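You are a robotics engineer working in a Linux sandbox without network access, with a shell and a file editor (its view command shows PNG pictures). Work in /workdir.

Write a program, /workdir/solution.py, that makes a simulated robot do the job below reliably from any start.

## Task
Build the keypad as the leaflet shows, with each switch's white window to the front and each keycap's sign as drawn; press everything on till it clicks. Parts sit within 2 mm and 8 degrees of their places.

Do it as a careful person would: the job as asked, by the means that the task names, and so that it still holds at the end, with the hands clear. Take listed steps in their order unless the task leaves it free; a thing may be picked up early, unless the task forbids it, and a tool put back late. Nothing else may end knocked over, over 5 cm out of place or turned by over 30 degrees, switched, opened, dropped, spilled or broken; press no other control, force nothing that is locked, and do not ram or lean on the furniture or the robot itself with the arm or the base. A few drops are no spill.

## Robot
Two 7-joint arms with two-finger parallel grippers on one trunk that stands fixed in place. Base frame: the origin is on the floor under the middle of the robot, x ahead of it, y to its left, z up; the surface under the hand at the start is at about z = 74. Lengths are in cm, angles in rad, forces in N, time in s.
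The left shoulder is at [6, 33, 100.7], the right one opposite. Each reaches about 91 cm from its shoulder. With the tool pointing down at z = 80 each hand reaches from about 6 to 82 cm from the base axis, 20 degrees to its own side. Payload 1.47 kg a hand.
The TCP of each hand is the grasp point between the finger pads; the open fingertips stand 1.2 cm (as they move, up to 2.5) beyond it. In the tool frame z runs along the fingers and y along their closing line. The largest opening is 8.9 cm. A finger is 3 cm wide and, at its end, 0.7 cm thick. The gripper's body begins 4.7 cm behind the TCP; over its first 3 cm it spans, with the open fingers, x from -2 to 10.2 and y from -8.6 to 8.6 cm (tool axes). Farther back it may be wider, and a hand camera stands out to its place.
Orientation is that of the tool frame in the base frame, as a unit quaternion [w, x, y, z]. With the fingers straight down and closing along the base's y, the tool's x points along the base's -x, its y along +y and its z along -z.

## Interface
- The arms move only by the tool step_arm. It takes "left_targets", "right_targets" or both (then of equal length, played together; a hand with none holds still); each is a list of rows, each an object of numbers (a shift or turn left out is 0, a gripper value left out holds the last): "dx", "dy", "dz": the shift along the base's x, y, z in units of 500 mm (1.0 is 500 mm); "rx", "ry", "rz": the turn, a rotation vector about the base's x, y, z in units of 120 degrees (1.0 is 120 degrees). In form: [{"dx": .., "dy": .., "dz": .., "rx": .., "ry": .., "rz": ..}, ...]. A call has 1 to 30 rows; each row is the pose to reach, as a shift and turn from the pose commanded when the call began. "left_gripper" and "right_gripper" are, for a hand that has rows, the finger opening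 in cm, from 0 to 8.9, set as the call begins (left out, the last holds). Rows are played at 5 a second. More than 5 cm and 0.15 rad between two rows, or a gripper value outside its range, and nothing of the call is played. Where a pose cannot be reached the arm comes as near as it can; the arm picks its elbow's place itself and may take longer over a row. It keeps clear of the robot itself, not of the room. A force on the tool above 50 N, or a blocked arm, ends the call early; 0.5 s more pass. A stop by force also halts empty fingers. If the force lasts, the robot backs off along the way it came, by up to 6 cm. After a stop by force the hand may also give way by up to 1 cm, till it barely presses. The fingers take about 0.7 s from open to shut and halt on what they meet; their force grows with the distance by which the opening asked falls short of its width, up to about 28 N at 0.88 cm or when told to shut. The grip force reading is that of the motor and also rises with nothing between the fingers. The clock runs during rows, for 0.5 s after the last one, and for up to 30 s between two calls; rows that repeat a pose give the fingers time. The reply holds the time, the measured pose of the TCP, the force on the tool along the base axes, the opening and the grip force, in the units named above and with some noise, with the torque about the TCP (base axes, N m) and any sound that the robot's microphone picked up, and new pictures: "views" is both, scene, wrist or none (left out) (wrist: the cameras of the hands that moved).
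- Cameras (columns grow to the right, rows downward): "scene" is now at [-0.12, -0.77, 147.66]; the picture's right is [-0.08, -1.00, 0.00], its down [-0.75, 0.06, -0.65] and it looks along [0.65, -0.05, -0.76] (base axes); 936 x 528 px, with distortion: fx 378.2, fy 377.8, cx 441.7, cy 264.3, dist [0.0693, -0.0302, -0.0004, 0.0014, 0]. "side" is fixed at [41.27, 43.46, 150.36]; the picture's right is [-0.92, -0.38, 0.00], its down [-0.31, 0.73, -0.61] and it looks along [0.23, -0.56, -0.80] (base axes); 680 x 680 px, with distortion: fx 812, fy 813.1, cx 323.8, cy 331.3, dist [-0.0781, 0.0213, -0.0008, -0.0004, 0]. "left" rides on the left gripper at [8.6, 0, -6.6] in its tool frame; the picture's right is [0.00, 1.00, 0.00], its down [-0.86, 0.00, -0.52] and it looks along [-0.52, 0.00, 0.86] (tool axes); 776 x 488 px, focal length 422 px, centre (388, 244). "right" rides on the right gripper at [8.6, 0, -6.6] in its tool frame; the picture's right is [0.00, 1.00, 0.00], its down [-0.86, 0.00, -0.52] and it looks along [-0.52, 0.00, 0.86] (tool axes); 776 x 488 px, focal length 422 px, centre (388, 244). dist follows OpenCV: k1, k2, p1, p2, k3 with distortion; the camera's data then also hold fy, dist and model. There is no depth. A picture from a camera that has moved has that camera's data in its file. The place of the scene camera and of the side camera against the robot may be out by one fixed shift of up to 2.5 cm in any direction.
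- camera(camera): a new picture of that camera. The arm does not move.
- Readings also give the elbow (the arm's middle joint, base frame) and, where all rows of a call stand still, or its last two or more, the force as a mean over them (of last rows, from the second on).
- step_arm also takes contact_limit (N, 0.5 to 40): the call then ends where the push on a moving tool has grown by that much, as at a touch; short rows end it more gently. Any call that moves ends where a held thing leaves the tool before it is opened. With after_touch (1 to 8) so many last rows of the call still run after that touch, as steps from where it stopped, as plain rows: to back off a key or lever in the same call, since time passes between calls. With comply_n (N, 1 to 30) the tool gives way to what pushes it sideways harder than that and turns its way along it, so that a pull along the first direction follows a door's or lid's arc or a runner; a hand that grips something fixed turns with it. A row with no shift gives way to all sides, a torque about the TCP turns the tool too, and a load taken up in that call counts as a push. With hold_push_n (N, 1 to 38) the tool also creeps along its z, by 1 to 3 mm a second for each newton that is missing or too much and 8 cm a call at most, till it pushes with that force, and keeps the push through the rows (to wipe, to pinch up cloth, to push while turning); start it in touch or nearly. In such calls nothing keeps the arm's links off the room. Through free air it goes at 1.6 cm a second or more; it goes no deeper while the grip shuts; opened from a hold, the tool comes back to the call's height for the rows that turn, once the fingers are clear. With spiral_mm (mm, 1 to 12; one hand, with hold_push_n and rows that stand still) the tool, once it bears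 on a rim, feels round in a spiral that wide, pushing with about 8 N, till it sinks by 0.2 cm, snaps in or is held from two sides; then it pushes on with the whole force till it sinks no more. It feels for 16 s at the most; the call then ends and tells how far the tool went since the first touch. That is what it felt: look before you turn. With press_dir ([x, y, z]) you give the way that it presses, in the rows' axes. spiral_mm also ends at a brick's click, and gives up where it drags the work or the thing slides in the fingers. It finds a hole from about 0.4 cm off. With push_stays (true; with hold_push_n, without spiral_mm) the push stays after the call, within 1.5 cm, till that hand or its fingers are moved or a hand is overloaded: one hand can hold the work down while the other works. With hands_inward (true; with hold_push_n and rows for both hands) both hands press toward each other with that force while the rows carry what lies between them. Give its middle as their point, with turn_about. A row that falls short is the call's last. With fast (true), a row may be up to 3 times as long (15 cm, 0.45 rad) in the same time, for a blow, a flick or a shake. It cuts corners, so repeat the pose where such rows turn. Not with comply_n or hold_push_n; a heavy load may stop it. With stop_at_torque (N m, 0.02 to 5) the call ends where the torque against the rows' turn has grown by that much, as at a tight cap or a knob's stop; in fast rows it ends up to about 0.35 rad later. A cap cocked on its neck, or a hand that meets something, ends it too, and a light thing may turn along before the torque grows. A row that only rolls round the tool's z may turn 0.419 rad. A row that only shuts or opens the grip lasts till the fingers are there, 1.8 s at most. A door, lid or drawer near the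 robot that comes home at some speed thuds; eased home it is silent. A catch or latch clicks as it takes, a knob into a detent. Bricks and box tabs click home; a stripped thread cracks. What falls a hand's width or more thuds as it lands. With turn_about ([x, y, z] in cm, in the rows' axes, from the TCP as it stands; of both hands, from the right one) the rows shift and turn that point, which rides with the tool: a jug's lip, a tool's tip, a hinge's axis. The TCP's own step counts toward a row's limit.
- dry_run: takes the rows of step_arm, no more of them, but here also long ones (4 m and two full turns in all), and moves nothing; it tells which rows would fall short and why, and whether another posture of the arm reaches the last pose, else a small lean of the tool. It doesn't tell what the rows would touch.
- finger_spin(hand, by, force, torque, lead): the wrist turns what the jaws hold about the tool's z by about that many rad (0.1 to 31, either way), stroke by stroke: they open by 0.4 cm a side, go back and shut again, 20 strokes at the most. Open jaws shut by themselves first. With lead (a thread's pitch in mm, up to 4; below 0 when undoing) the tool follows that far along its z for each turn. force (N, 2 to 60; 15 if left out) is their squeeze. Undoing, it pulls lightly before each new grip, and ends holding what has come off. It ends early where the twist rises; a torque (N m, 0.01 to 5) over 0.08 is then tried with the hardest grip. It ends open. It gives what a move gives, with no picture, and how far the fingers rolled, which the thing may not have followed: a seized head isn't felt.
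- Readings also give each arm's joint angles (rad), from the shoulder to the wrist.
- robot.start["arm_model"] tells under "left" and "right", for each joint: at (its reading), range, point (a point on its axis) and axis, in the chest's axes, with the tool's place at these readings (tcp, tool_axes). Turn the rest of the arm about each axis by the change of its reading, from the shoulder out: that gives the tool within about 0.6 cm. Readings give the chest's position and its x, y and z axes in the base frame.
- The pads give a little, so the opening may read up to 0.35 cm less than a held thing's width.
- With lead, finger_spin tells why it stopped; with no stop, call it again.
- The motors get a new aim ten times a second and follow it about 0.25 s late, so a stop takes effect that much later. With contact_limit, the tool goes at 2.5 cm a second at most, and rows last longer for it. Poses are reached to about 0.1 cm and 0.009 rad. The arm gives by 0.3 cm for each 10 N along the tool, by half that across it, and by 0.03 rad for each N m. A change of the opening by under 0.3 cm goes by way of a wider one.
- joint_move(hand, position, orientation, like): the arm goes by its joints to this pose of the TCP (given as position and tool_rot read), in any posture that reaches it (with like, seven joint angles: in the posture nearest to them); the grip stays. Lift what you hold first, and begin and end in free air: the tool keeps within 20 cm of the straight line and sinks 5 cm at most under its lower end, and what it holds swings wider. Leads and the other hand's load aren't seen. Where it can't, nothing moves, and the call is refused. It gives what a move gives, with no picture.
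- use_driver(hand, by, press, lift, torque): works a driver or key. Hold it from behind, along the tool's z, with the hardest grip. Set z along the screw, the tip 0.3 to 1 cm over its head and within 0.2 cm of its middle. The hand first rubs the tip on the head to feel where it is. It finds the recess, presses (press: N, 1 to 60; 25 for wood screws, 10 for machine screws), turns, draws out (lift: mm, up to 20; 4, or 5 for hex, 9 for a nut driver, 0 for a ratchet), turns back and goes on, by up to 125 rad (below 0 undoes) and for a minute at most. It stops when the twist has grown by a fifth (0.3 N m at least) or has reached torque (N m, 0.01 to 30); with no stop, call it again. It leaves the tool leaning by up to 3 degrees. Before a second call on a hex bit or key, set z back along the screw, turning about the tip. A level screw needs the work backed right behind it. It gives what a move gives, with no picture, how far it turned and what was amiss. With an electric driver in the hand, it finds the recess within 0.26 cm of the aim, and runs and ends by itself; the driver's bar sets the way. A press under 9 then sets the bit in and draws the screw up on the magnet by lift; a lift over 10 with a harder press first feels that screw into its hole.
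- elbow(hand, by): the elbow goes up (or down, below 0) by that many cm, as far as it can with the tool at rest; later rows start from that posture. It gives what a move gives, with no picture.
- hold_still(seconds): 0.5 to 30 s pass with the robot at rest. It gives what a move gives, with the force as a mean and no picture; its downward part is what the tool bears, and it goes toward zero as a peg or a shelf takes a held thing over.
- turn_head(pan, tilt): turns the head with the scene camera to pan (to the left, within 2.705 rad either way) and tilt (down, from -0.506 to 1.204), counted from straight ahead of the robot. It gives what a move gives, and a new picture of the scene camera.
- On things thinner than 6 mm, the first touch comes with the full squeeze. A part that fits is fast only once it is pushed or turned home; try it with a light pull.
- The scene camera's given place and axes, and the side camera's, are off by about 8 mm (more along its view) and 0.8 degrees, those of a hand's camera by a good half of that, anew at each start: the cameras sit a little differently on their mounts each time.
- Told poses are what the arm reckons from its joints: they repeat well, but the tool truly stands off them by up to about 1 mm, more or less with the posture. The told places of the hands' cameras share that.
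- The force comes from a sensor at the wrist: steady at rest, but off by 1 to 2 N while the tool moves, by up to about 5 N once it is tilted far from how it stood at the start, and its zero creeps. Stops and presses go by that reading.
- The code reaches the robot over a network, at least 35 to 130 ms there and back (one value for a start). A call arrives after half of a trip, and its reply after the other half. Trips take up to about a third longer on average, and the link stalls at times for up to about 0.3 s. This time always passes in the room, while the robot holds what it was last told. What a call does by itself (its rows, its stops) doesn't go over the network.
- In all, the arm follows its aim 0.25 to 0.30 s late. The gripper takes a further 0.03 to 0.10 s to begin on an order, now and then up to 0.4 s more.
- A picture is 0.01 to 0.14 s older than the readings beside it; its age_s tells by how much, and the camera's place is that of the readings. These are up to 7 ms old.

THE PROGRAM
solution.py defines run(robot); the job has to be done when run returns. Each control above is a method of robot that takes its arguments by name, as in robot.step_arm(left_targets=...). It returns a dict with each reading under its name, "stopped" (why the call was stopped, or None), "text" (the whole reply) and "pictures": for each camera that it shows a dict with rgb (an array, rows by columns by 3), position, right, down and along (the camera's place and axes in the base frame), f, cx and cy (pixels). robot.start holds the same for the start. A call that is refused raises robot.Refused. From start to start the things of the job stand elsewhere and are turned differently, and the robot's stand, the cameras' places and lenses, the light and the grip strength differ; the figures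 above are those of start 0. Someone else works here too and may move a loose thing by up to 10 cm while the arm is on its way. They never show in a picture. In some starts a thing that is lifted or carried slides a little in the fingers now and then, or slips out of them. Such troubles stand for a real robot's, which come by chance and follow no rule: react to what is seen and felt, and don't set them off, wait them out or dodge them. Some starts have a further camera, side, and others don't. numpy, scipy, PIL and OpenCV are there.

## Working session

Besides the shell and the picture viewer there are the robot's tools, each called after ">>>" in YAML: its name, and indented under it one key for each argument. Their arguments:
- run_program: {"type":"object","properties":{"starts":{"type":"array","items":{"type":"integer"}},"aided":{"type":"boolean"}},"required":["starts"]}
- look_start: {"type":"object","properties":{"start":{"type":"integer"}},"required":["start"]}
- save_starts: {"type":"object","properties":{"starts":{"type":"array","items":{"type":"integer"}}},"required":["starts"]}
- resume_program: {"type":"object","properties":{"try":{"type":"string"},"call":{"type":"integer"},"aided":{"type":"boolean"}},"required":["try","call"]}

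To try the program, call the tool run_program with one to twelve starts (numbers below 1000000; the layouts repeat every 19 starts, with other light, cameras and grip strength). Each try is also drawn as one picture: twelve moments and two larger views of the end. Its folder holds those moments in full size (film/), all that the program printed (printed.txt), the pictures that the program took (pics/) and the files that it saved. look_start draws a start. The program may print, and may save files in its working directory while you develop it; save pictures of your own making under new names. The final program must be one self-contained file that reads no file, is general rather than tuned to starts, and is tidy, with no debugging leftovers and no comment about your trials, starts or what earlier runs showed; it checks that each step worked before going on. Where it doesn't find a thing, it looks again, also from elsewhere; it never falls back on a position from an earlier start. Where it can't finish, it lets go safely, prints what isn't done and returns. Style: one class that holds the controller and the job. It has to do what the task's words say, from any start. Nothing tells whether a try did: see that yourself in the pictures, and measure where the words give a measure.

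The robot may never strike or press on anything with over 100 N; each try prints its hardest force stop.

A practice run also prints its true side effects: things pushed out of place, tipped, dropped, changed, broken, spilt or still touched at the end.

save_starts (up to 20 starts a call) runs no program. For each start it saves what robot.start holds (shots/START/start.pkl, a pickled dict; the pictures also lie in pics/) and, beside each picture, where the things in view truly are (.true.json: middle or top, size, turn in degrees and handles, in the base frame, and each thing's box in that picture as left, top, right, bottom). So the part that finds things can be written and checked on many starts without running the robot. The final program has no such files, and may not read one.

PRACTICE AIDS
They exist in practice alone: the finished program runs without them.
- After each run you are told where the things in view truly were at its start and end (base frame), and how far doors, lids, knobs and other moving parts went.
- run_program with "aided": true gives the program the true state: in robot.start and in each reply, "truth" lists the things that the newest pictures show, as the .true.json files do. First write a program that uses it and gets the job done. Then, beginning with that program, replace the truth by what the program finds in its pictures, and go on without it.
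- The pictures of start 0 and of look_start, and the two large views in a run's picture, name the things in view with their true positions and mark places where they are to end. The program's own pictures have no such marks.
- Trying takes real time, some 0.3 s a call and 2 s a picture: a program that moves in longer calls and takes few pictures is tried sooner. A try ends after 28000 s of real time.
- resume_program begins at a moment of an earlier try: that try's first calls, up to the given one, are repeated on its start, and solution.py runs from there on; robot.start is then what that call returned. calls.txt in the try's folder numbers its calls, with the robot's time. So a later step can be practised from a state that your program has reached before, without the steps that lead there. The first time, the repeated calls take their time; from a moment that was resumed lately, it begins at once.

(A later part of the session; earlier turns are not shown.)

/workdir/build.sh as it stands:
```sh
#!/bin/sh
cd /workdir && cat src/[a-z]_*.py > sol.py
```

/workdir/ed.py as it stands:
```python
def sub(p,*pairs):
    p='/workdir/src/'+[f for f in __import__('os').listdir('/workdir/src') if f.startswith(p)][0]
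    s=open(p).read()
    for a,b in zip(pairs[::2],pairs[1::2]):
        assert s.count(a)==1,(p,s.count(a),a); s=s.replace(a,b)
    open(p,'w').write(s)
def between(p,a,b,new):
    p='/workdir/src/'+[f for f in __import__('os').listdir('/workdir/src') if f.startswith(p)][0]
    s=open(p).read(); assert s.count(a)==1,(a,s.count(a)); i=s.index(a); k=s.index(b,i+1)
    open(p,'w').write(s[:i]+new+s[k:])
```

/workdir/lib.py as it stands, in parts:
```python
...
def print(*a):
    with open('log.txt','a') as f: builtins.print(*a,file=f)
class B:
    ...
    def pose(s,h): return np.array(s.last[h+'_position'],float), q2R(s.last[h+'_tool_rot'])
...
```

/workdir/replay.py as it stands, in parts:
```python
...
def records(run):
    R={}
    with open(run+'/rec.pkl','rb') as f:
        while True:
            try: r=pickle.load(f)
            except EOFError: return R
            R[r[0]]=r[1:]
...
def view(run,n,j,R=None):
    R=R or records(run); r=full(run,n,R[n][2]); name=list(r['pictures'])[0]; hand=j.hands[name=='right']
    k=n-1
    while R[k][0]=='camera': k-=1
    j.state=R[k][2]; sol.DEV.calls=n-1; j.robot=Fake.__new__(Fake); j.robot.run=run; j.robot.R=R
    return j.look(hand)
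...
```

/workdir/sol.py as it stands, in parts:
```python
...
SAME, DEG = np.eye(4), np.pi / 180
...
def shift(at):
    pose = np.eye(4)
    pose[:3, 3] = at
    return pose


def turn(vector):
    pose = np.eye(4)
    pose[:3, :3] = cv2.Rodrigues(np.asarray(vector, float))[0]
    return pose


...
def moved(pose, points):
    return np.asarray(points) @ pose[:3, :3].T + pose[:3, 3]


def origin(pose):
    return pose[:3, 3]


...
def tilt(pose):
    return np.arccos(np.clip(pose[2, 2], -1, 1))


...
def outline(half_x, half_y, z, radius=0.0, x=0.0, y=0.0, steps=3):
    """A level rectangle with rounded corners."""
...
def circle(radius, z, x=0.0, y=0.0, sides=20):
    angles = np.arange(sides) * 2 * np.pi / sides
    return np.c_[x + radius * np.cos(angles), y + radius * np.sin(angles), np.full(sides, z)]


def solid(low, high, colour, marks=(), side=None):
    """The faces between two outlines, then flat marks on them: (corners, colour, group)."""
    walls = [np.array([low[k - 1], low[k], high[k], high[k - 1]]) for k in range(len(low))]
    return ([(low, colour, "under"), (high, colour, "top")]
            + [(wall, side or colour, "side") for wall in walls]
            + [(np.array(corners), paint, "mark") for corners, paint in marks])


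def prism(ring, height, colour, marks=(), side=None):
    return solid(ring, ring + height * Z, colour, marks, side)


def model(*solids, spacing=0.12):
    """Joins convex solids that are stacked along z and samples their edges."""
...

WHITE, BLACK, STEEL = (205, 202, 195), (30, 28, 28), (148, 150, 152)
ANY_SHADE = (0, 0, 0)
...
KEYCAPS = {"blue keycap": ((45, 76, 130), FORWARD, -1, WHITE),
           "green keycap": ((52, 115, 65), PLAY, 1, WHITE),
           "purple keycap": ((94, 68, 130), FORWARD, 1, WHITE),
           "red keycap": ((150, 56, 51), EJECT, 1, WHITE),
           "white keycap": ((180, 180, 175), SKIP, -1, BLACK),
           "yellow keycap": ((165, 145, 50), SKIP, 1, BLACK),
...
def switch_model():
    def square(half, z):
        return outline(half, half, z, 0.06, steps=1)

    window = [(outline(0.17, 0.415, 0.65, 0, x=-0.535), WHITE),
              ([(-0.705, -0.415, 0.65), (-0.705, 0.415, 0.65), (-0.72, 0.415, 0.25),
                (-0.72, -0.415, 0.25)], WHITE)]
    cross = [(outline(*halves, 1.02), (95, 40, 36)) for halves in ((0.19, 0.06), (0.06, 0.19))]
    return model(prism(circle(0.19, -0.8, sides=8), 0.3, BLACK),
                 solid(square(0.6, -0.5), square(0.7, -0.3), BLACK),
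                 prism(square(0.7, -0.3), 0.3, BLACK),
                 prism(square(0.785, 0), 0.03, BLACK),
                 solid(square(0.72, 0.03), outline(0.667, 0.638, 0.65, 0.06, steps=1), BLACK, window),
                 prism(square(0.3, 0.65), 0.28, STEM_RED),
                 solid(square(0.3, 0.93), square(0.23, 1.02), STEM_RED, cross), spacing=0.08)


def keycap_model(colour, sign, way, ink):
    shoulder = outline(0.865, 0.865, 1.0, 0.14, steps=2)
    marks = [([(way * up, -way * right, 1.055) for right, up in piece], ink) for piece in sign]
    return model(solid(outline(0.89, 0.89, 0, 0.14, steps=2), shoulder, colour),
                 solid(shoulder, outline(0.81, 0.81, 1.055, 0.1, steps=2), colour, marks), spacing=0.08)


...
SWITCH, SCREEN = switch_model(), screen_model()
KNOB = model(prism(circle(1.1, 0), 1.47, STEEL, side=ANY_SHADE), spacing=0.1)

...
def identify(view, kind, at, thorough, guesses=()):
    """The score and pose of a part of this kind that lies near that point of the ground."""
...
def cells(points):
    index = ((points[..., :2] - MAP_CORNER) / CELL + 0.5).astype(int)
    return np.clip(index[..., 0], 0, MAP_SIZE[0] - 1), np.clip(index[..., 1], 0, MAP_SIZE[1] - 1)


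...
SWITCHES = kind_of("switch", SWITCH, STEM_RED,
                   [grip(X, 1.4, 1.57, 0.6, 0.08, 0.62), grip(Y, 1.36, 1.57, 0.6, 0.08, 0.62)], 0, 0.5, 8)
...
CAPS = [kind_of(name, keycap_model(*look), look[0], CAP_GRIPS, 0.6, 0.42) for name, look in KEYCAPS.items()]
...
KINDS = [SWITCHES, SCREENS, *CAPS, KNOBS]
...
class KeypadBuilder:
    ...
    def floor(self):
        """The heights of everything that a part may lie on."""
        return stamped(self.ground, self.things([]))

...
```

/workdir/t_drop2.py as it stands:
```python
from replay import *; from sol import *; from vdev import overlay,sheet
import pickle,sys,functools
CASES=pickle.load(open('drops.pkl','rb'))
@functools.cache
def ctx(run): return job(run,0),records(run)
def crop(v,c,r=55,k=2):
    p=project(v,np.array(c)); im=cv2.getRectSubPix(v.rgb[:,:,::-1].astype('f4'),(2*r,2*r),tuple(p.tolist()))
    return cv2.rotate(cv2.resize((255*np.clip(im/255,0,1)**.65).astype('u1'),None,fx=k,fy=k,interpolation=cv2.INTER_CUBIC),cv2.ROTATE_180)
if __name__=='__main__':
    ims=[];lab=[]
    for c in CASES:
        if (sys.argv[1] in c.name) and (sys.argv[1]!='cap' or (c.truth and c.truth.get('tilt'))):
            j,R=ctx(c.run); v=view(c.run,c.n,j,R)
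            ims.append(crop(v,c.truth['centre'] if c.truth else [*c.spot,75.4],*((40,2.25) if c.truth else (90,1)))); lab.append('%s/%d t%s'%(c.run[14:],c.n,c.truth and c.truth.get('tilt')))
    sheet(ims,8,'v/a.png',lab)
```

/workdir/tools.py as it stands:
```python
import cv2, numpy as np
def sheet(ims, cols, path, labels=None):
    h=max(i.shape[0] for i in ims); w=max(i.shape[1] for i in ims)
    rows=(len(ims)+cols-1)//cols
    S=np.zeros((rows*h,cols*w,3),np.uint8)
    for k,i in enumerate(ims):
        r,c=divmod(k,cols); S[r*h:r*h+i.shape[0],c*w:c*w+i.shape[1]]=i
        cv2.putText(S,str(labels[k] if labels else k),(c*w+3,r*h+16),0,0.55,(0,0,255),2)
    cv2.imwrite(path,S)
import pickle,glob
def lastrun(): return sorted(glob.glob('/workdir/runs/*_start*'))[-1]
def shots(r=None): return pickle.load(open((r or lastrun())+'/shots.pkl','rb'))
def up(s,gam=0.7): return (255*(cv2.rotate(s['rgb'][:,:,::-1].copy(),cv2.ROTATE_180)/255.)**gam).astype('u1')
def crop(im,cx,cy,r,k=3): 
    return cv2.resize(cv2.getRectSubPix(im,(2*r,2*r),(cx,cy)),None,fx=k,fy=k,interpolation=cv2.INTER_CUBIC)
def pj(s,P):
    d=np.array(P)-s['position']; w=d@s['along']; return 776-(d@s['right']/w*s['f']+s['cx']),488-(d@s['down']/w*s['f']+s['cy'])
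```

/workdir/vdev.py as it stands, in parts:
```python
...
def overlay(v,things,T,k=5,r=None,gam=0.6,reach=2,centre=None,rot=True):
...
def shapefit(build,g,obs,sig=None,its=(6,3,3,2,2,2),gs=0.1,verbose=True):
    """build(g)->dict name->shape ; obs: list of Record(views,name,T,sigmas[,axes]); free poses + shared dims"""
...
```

View /workdir/v/a.png

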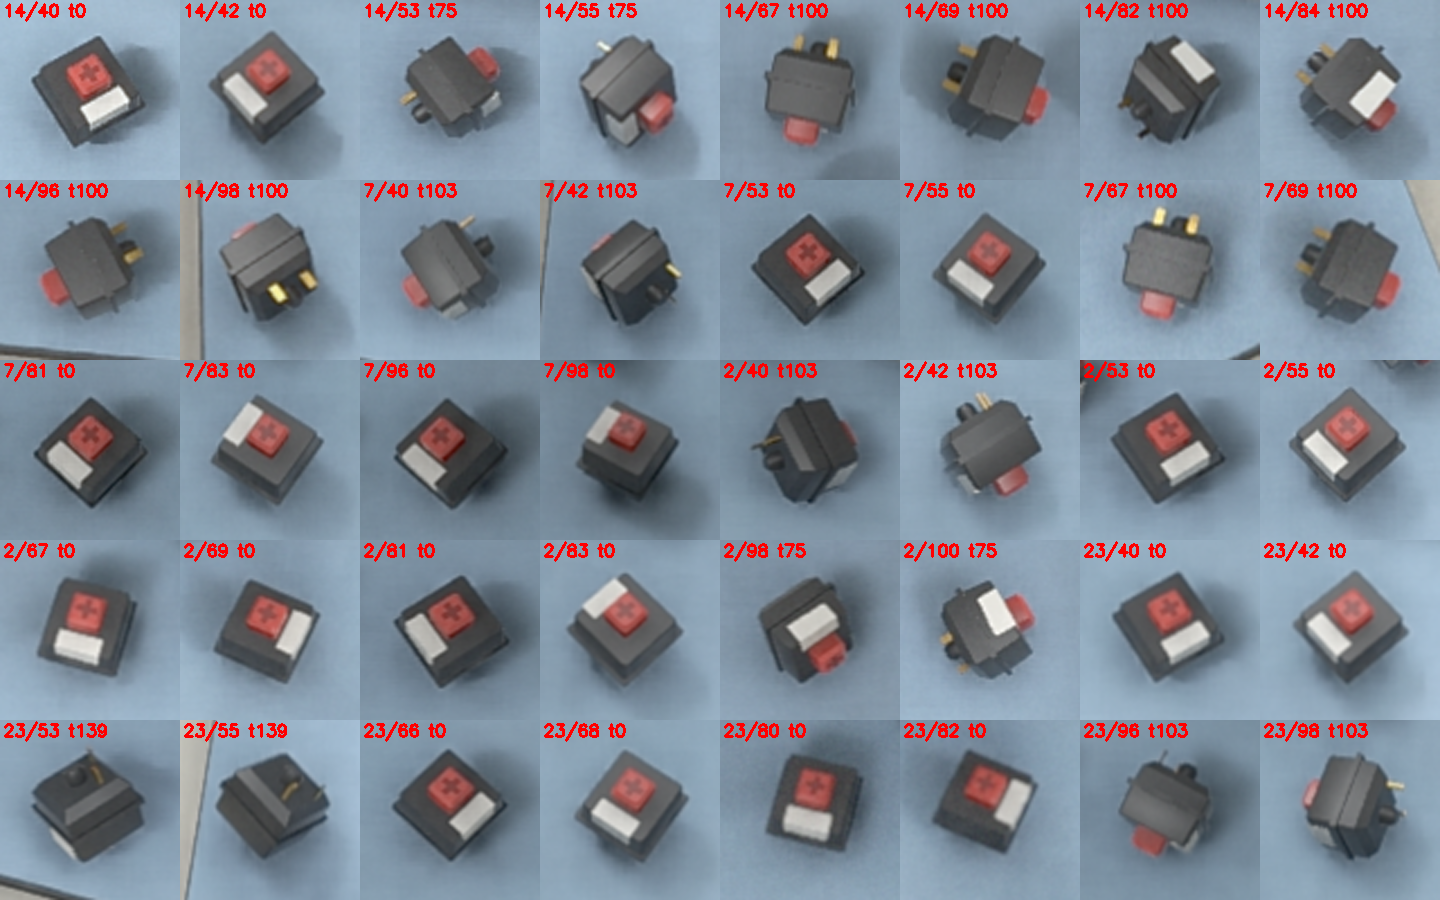

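```bash
cd /workdir; python t_drop2.py cap; cp v/a.png v/b.png; python t_drop2.py knob; cp v/a.png v/c.png; python t_drop2.py screen; python - <<'E'
import cv2,numpy as np
cv2.imwrite('/workdir/v/a.png',np.vstack([cv2.imread('/workdir/v/%s.png'%k) for k in 'bca']))
E
grep -A12 "drop knob 72" runs/012_start14/log.txt | cut -c1-200;  grep -A8 "drop screen 72" runs/012_start14/log.txt | cut -c1-200; grep -A5 "drop switch 72" runs/012_start7/log.txt | cut -c1-200; for s in 7 2 23; do grep -A1 " 72 \[" runs/012_start$s/log.txt | grep joints | cut -c13-; done
```

```text
 164  265.9 drop knob 72 [56.20 -25.50 78.25] [0.95 -0.00 -0.31] 0.23
 166  273.1 joints [0.35 0.92 -0.04 2.56 0.30 -1.56 0.13]
 172  281.9 LOOK knob [56.20 -25.50]
 174  285.4 LOOK knob [56.20 -25.50]
 174  285.4 plan knob right cost 0.48 from [48.61 -25.27 74.67] to [59.86 -7.75 76.64] grasp [0.00 -0.00 2.76] lean 0.00 own 0.42
 176  290.7    seen 0.67 [0.11 -0.03 0.00 0.003 0.004 0.000]
 178  293.2       NOTE stopped in row 4 (right hand): the force on the tool changed by as much as was asked; the commanded pose now lies on the row's line, as far along as the tool got
 178  293.2       settle [-0.02 -0.07 0.79 0.005 -0.003 -0.000]
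 178  293.2 TROUBLE a finger met something beside the knob
 178  293.2 plan screen left cost 1.68 from [45.57 -3.22 74.55] to [63.76 -1.29 76.37] grasp [0.40 0.00 2.78] lean 5.00 own 1.09
 181  299.0    seen 0.89 [0.05 0.13 0.17 -0.009 -0.013 0.005]
 183  302.0       settle [0.08 -0.03 -0.01 -0.002 0.001 0.005]
 184  302.9       settle [-0.03 0.05 -0.03 -0.002 0.001 0.005]
 186  305.2 drop screen 72 [50.20 1.50 79.58] [0.82 -0.48 -0.31] 0.19
 187  308.9 joints [1.70 1.35 -0.96 2.55 0.19 -1.28 1.11]
 192  317.4       NOTE left hand out of reach, approached as far as the arm can: row 2 (row 2: joint 6 at its end (1 is at the shoulder); short by 0.2 cm and 0.105 rad)
 192  317.4 TROUBLE the left hand did not get where it was sent
  89  144.9 drop switch 72 [50.20 3.30 78.74] [0.82 -0.48 -0.31] 0.17
  90  148.9       NOTE stopped in row 16 (left hand): the held thing left the tool; the commanded pose is now the measured one
  90  148.9 TRAVEL the part slipped out of the fingers [0.13 0.15 0.45 0.008 0.004 0.009]
  90  148.9 joints [-0.36 1.45 1.01 2.50 -0.059 -1.53 -1.14]
  96  158.4 LOOK switch [50.20 3.30]
  98  161.7 LOOK switch [50.20 3.30]
joints [0.74 0.27 -0.45 2.78 2.87 1.16 -2.98]
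joints [0.67 0.20 -0.46 2.86 3.06 1.15 -3.03]
joints [1.16 0.34 -0.68 2.73 3.06 1.11 -2.91]
joints [-0.84 1.49 0.88 2.73 -0.28 -1.60 -1.21]
joints [-0.56 1.25 0.87 2.68 -0.21 -1.45 -1.00]
joints [0.17 0.92 0.03 2.65 -0.30 -1.66 -0.16]
joints [0.76 0.31 -0.14 2.71 -2.22 1.14 3.06]
joints [0.16 0.94 0.36 2.57 -0.045 -1.57 -0.33]
joints [-0.36 1.03 0.59 2.58 -0.29 -1.40 -0.63]
joints [-0.26 1.30 0.89 2.50 -0.056 -1.53 -0.93]
joints [0.79 0.26 -0.50 2.78 2.88 1.15 -2.98]
joints [0.74 0.25 -0.53 2.85 3.06 1.19 -3.01]
joints [0.56 0.47 -0.05 2.37 2.52 1.01 -2.94]
joints [1.33 1.13 -0.65 2.68 0.39 -1.44 0.81]
```

View /workdir/v/a.png

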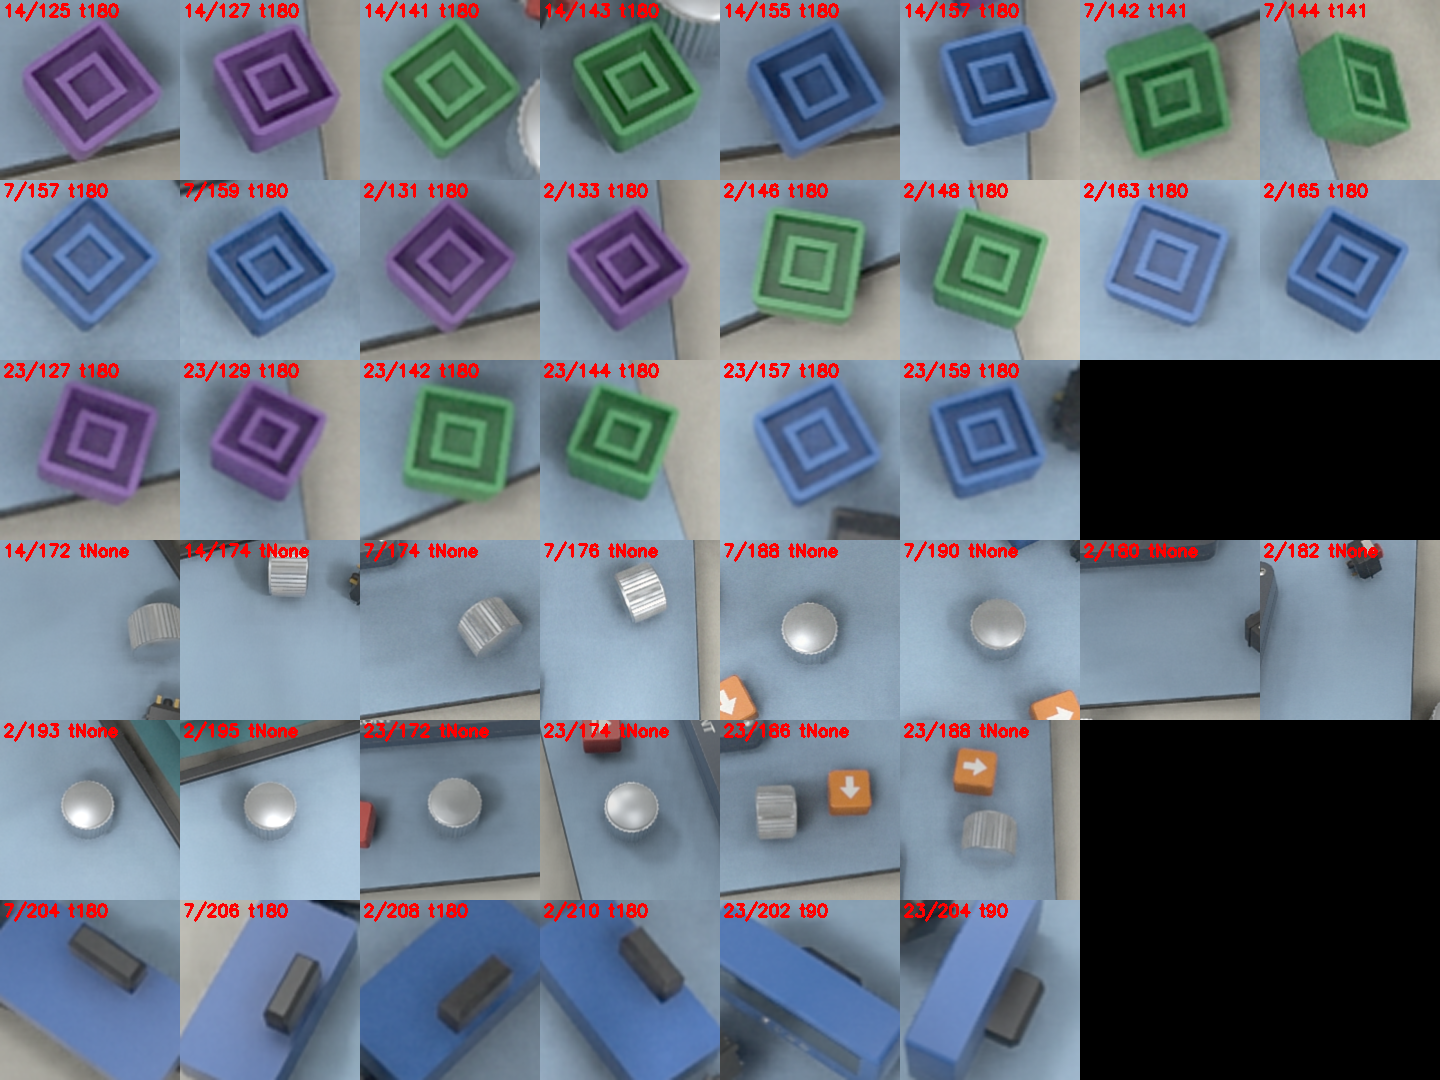

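```bash
cd /workdir; cat kin.py; python - <<'E'
import pickle
s=pickle.load(open('shots/0/start.pkl','rb'))
for side in ('left','right'):
    m=s['arm_model'][side]
    print({k:v for k,v in m.items() if k!='joints'} if isinstance(m,dict) else m)
    for q in m['joints']: print(q)
E
python - <<'E'
import sys; sys.path.insert(0,'/workdir')
from replay import *
import glob
Q=[]
for run in glob.glob('/workdir/runs/011_*'):
    for n,r in records(run).items():
        if r[0]=='step_arm':
            h='left' if 'left_targets' in r[1] else 'right'
            Q.append(r[2][h+'_joint angles'])
Q=np.array(Q); print(np.percentile(Q,[0,1,50,99,100],axis=0).round(2))
E
```

```text
import numpy as np, pickle
from scipy.spatial.transform import Rotation as Rot
from scipy.optimize import least_squares
from lib import *
S=pickle.load(open('/workdir/shots/0/start.pkl','rb'))
def fk(h,q,frames=False):
    m=S['arm_model'][h]; R=np.eye(3); t=np.zeros(3); pts=[]
    for a,p,ax,qq in zip(m['at'],m['point'],m['axis'],q):
        p=np.array(p); ax=np.array(ax)/np.linalg.norm(ax)
        pts.append(R@p+t+[0,0,100.7])
        r=Rot.from_rotvec(ax*(qq-a)).as_matrix()
        t=t+R@(p-r@p); R=R@r
    P=R@np.array(m['tcp'])+t+[0,0,100.7]; RR=R@np.array(m['tool_axes']).T
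    return (P,RR,pts) if frames else (P,RR)
if __name__=='__main__':
    for h in('left','right'):
        print(h,S['arm_model'][h]['range'])
        P,R,pts=fk(h,np.zeros(7),True); print(np.round(pts,2),P.round(2),R.round(2))
        for q4 in np.arange(0,1.5,0.1):
            q=np.zeros(7); q[3]=q4; P,R,pts=fk(h,q,True); print(round(q4,1),np.linalg.norm(pts[4]-pts[0]).round(2),end=' | ')
        print()
    print(fk('left',[-0.464, 1.356, 1.463, 1.417, -1.337, 1.497, -1.164]))
    print(fk('right',[0.744, 0.529, -0.251, 1.745, 0.159, 0.89, -2.717]))
{'at': [0.68644, -0.23597, -0.24278, 2.16089, -0.06004, 1.21073, -2.66948], 'range': [[-3.05433, 3.05433], [-2.02458, 2.05949], [-3.05433, 3.05433], [-0.05236, 3.15905], [-3.05433, 3.05433], [-1.65806, 3.10669], [-3.05433, 3.05433]], 'point': [[6.0, 33.0, 0.0], [6.0, 33.0, 0.0], [0.7, 37.34, 28.49], [5.33, 35.18, 29.68], [36.53, 19.8, 24.85], [36.53, 19.8, 24.85], [43.3, 16.35, 15.15]], 'axis': [[0.0, 0.0, -1.0], [0.6338, 0.7735, 0.0], [0.1809, -0.1482, -0.9723], [0.4344, 0.899, -0.0562], [-0.8338, 0.4249, 0.3524], [0.454, 0.891, -0.0001], [0.0002, 0.0001, 1.0]], 'slides': [False, False, False, False, False, False, False], 'tcp': [43.3, 16.35, 0.17], 'tool_axes': [[-1.0, -0.0009, 0.0002], [-0.0009, 1.0, -0.0001], [-0.0002, -0.0001, -1.0]]}
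[[-0.7  -0.92 -2.65  0.65 -1.95  0.21 -3.  ]
 [-0.18 -0.49 -1.12  0.77 -0.58  0.54 -2.87]
 [ 0.73  0.78 -0.39  1.54  0.34  0.97 -1.34]
 [ 1.35  1.2   0.53  2.25  0.97  1.55  1.86]
 [ 2.54  1.43  0.87  2.47  1.1   1.71  2.61]]Traceback (most recent call last):
  File "<stdin>", line 6, in <module>
KeyError: 'joints'
```

```bash
cd /workdir; cat > t_drop3.py <<'E'
from t_drop2 import *
ims=[];lab=[]
for s,n,c,r in ((7,174,None,0),(7,176,None,0),(23,186,None,0),(23,188,None,0),(14,172,None,0),(14,174,None,0),(2,180,None,0),(2,182,None,0)):
    run='runs/012_start%d'%s; j,R=ctx(run); v=view(run,n,j,R)
    ims.append(cv2.rotate((255*np.clip(v.rgb[:,:,::-1]/255,0,1)**.8).astype('u1'),cv2.ROTATE_180)[90:390,188:588]); lab.append('%d/%d'%(s,n))
for s,n in ((7,171),(2,177),(23,169),(14,167)):
    run='runs/012_start%d'%s; j,R=ctx(run); n=max(k for k in R if k<=n and R[k][0]=='camera'); v=view(run,n,j,R)
    ims.append(cv2.rotate((255*np.clip(v.rgb[:,:,::-1]/255,0,1)**.8).astype('u1'),cv2.ROTATE_180)[90:390,188:588]); lab.append('%d/%d'%(s,n))
sheet(ims,4,'v/a.png',lab)
E
python t_drop3.py
```

```text
(no output)
```

View /workdir/v/a.png

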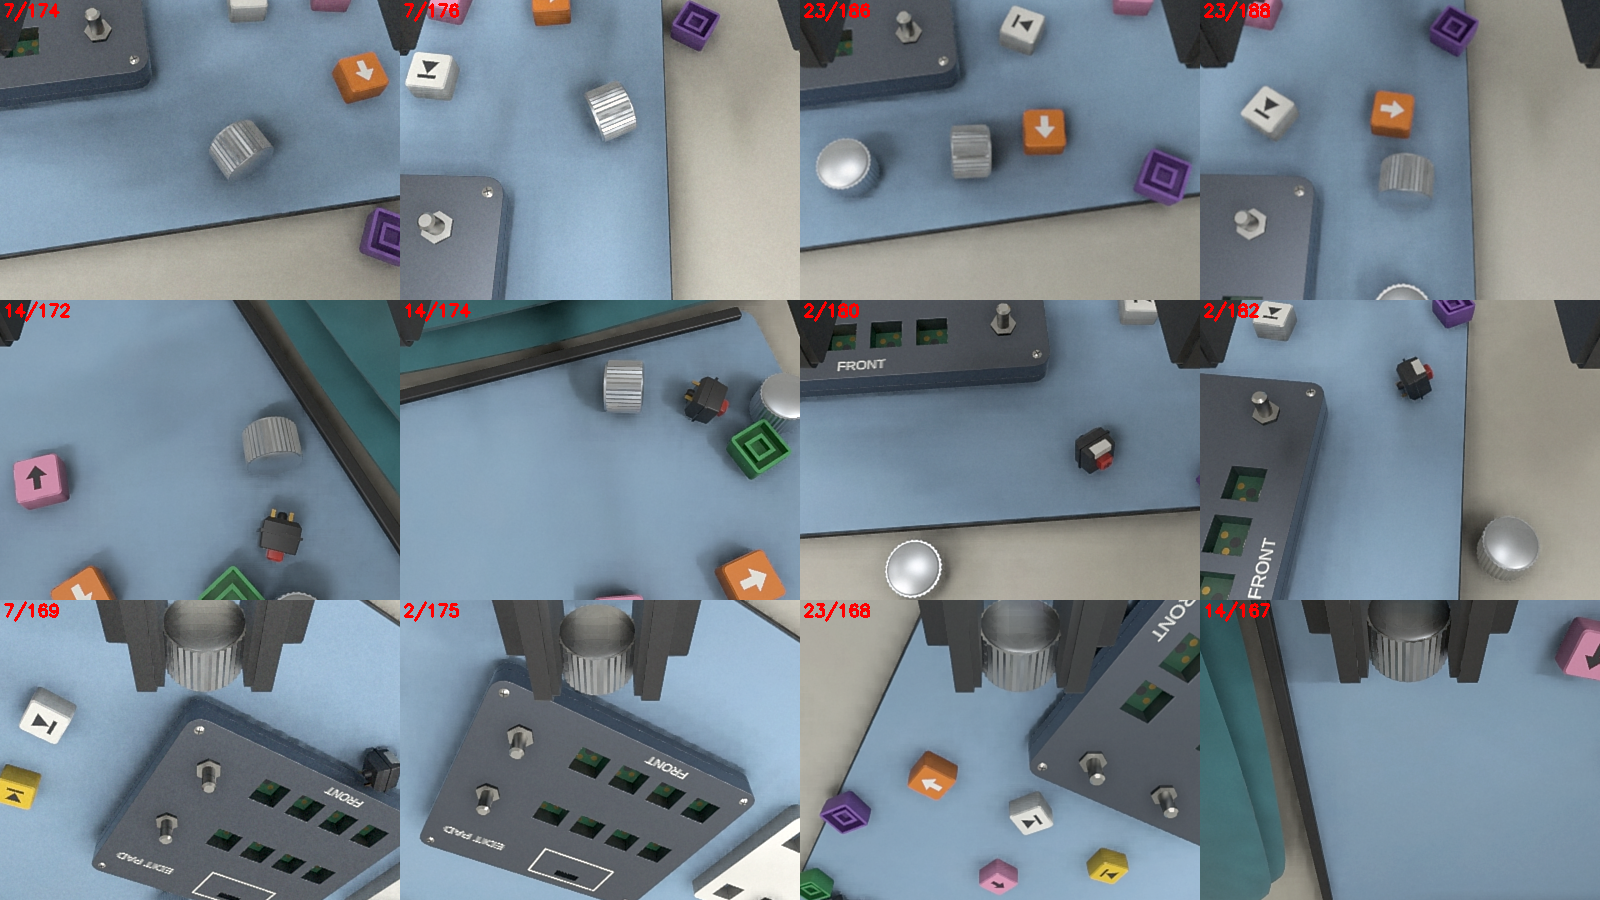

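```bash
cd /workdir; python - <<'E'
from ed import *
sub('b','''    return model(prism(circle(0.19, -0.8, sides=8), 0.3, BLACK),
''','''    pins = [prism(outline(0.02, 0.085, -0.8, 0, 0.42, y), 0.3, GOLD) for y in (-0.32, 0.32)]
    return model(prism(circle(0.19, -0.8, sides=8), 0.3, BLACK), *pins,
''',
'WHITE, BLACK, STEEL = (205, 202, 195), (30, 28, 28), (148, 150, 152)','WHITE, BLACK, STEEL, GOLD = (205, 202, 195), (30, 28, 28), (148, 150, 152), (160, 125, 55)',
'''    return model(solid(outline(0.89, 0.89, 0, 0.14, steps=2), shoulder, colour),
''','''    shade = tuple(0.55 * value for value in colour)
    hollows = [(outline(half, half, 0), paint) for half, paint in ((0.74, shade), (0.42, colour), (0.28, shade))]
    return model(solid(outline(0.89, 0.89, 0, 0.14, steps=2), shoulder, colour, hollows),
''',
'KNOB = model(prism(circle(1.1, 0), 1.47, STEEL, side=ANY_SHADE), spacing=0.1)','KNOB = model(prism(circle(1.1, 0), 1.47, STEEL, [(circle(0.32, 0), BLACK)], side=ANY_SHADE), spacing=0.1)')
E
./build.sh; cat > t_drop4.py <<'E'
from t_drop2 import *
import time
ims=[];lab=[]
K={k.name:k for k in KINDS}
for c in CASES:
    if (sys.argv[1] in c.name) and c.truth and (sys.argv[1]!='cap' or c.truth.get('tilt')):
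        j,R=ctx(c.run); v=view(c.run,c.n,j,R); kind=K[c.name]; cen=np.array(c.truth['centre'])
        at=cen+[.2,-.2,0]; at[2]=j.floor()[cells(at)]
        t=time.time(); sc,P=identify(v,kind,at,True); t=time.time()-t
        e=moved(P,kind.shape.middle)-cen
        print(c.run[14:],c.n,c.name,'%.2f'%sc,'tilt',c.truth.get('tilt'),round(tilt(P)/DEG),e.round(2),'%.1fs'%t)
        ims.append(cv2.resize(overlay(v,[(kind.shape,SAME)],P,k=3),(180,180))); lab.append('%d t%s %d'%(100*sc,c.truth.get('tilt'),tilt(P)/DEG))
sheet(ims,8,sys.argv[2],lab)
E
(python t_drop4.py switch v/a.png > v/1.txt & python t_drop4.py cap v/b.png > v/2.txt; python t_drop4.py screen v/c.png > v/3.txt; wait); cat v/1.txt v/2.txt v/3.txt; python -c "
from sol import *
print([(round(tilt(p)/DEG)) for p in SWITCHES.others],[(round(tilt(p)/DEG)) for p in CAPS[0].others])"
```

```text
14 40 switch 0.79 tilt 0 1 [-0.04  0.02  0.01] 1.2s
14 42 switch 0.79 tilt 0 0 [-0.06  0.03  0.06] 1.2s
14 53 switch 0.71 tilt 75 75 [ 0.02 -0.05  0.03] 1.3s
14 55 switch 0.73 tilt 75 75 [-0.02 -0.03 -0.02] 1.3s
14 67 switch 0.73 tilt 100 102 [-0.02  0.02 -0.03] 1.3s
14 69 switch 0.77 tilt 100 99 [-0.12 -0.02 -0.11] 1.3s
14 82 switch 0.04 tilt 100 0 [ 0.23 -0.01 -0.71] 1.2s
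14 84 switch 0.77 tilt 100 100 [-0.01  0.03 -0.04] 1.3s
14 96 switch 0.03 tilt 100 0 [ 0.37 -0.18 -0.71] 1.2s
14 98 switch 0.12 tilt 100 98 [-0.    0.07 -0.06] 1.2s
7 40 switch 0.51 tilt 103 133 [ 0.04 -0.12  0.05] 1.2s
7 42 switch 0.09 tilt 103 101 [ 0.03 -0.01 -0.12] 1.1s
7 53 switch 0.79 tilt 0 1 [ 0.03  0.04 -0.04] 1.1s
7 55 switch 0.85 tilt 0 0 [-0.01  0.03  0.02] 1.0s
7 67 switch 0.66 tilt 100 101 [ 0.07  0.   -0.01] 1.2s
7 69 switch 0.80 tilt 100 100 [ 0.02  0.01 -0.1 ] 1.2s
7 81 switch 0.79 tilt 0 0 [ 0.28  0.03 -0.8 ] 0.1s
7 83 switch 0.83 tilt 0 1 [-0.05  0.01 -0.  ] 1.1s
7 96 switch 0.82 tilt 0 1 [-0.07 -0.03  0.02] 1.1s
7 98 switch 0.81 tilt 0 1 [-0.05 -0.02 -0.01] 1.2s
2 40 switch 0.09 tilt 103 102 [ 0.03  0.03 -0.09] 1.0s
2 42 switch 0.66 tilt 103 104 [-0.03  0.07 -0.09] 0.9s
2 53 switch 0.81 tilt 0 1 [0.01 0.04 0.03] 0.8s
2 55 switch 0.83 tilt 0 0 [-0.06  0.07  0.1 ] 0.9s
2 67 switch 0.82 tilt 0 0 [0.03 0.04 0.09] 0.9s
2 69 switch 0.80 tilt 0 0 [-0.05 -0.29 -0.79] 0.1s
2 81 switch 0.81 tilt 0 0 [-0.01 -0.03  0.  ] 1.2s
2 83 switch 0.85 tilt 0 0 [-0.09 -0.02  0.09] 1.2s
2 98 switch 0.85 tilt 75 75 [ 0.03  0.06 -0.07] 1.2s
2 100 switch 0.81 tilt 75 76 [0.04 0.02 0.03] 1.0s
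23 40 switch 0.82 tilt 0 0 [ 0.06  0.05 -0.03] 1.2s
23 42 switch 0.80 tilt 0 0 [0.01 0.06 0.02] 0.9s
23 53 switch 0.70 tilt 139 137 [ 0.08  0.04 -0.09] 1.2s
23 55 switch 0.04 tilt 139 0 [-0.02  0.46 -0.76] 1.2s
23 66 switch 0.81 tilt 0 0 [ 0.11  0.01 -0.02] 1.1s
23 68 switch 0.82 tilt 0 1 [0.04 0.06 0.02] 1.1s
23 80 switch 0.83 tilt 0 1 [ 0.06 -0.14  0.01] 1.0s
23 82 switch 0.82 tilt 0 1 [ 0.04 -0.18 -0.01] 1.0s
23 96 switch 0.62 tilt 103 102 [-0.03 -0.04  0.05] 1.1s
23 98 switch 0.17 tilt 103 101 [ 0.04  0.09 -0.07] 1.2s
14 125 purple keycap 0.72 tilt 180 178 [-0.09  0.06  0.25] 0.4s
14 127 purple keycap 0.76 tilt 180 178 [-0.06  0.04  0.08] 0.4s
14 141 green keycap 0.73 tilt 180 178 [-0.04  0.07  0.22] 0.5s
14 143 green keycap 0.68 tilt 180 177 [-0.08  0.03  0.06] 0.5s
14 155 blue keycap 0.73 tilt 180 178 [-0.09  0.02  0.25] 0.4s
14 157 blue keycap 0.72 tilt 180 178 [-0.09 -0.03  0.06] 0.5s
7 142 green keycap 0.58 tilt 141 178 [ 0.12 -0.03 -0.15] 0.5s
7 144 green keycap 0.52 tilt 141 171 [-0.16 -0.06 -0.41] 0.5s
7 157 blue keycap 0.80 tilt 180 177 [0.09 0.03 0.26] 0.4s
7 159 blue keycap 0.80 tilt 180 177 [0.07 0.09 0.08] 0.4s
2 131 purple keycap 0.72 tilt 180 178 [0.01 0.05 0.23] 0.4s
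2 133 purple keycap 0.77 tilt 180 178 [0.09 0.05 0.13] 0.4s
2 146 green keycap 0.75 tilt 180 177 [-0.02  0.03  0.31] 0.5s
2 148 green keycap 0.76 tilt 180 177 [0.07 0.06 0.19] 0.5s
2 163 blue keycap 0.82 tilt 180 177 [0.07 0.07 0.33] 0.5s
2 165 blue keycap 0.82 tilt 180 177 [0.15 0.05 0.16] 0.5s
23 127 purple keycap 0.72 tilt 180 178 [ 0.04 -0.09  0.14] 0.4s
23 129 purple keycap 0.74 tilt 180 178 [ 0.05 -0.19 -0.04] 0.4s
23 142 green keycap 0.71 tilt 180 177 [ 0.01 -0.11  0.14] 0.5s
23 144 green keycap 0.70 tilt 180 178 [ 0.13 -0.2  -0.01] 0.6s
23 157 blue keycap 0.69 tilt 180 174 [ 0.09 -0.13  0.06] 0.6s
23 159 blue keycap 0.74 tilt 180 177 [ 0.05 -0.18  0.04] 0.4s
7 204 screen 0.78 tilt 180 176 [-0.    0.01 -0.09] 0.7s
7 206 screen 0.78 tilt 180 178 [-0.04 -0.03  0.  ] 1.0s
2 208 screen 0.81 tilt 180 178 [0.1  0.01 0.06] 1.1s
2 210 screen 0.85 tilt 180 178 [0.12 0.04 0.04] 0.9s
23 202 screen 0.77 tilt 90 89 [ 0.07 -0.   -0.03] 0.9s
23 204 screen 0.71 tilt 90 90 [ 0.06  0.08 -0.03] 1.0s
[103, 103, 101, 97, 74, 74, 74, 74, 36, 138, 138, 140, 27, 27, 0, 142, 180, 148, 148, 148, 148, 55, 55, 107, 107, 107, 107] [180, 0, 91, 91, 91, 91]
```

```bash
cd /workdir; cat > t_drop5.py <<'E'
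from t_drop2 import *
from vdev import shapefit
K={k.name:k for k in KINDS}
def build(g):
    out={}
    for name,(colour,sign,way,ink) in list(KEYCAPS.items())[:3]:
        shade=tuple(.55*v for v in colour)
        shoulder = outline(0.865, 0.865, 1.0, 0.14, steps=2)
        hol=[(outline(g['a'],g['a'],0),shade),(outline(g['b'],g['b'],g['z']),colour),(outline(g['c'],g['c'],g['z']),shade)]
        out[name]=model(solid(outline(g['o'],g['o'],0,.14,steps=2),shoulder,colour,hol),solid(shoulder, outline(0.81, 0.81, 1.055, 0.1, steps=2), colour),spacing=.08)
    return out
obs=[]
cs=[c for c in CASES if 'cap' in c.name and c.truth and c.truth.get('tilt')==180]
for a,b in zip(cs[::2],cs[1::2]):
    j,R=ctx(a.run); vs=[view(a.run,c.n,j,R) for c in (a,b)]
    at=np.array(a.truth['centre']); at[2]=74.7
    sc,P=identify(vs[1],K[a.name],at,True)
    yaw=np.arctan2(P[1,0],P[0,0]); P=shift([*origin(P)[:2],j.body.pose[2,3]-1.7+1.055])@turn(yaw*Z)@turn(np.pi*X)
    for v in vs: obs.append(Record(views=[v],name=a.name,T=P.copy(),sigmas=np.array([.3,.3,.02,.005,.005,.1])))
shapefit(build,dict(a=.74,b=.42,c=.28,z=0.0,o=.89),obs)
ims=[cv2.resize(overlay(o.views[0],[(build(dict(a=.74,b=.42,c=.28,z=0.0,o=.89))[o.name],SAME)],o.T,k=5),(300,300)) for o in obs[:10]]
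sheet(ims,5,'v/a.png')
E
python t_drop5.py
```

```text
0 median miss 0.347 share 0.811
1 median miss 0.299 share 0.891
2 median miss 0.252 share 0.903
3 median miss 0.234 share 0.919
4 median miss 0.229 share 0.921
5 median miss 0.228 share 0.921
a=0.740(100), b=0.420(100), c=0.298(6), z=0.133(19), o=0.901(4)
```

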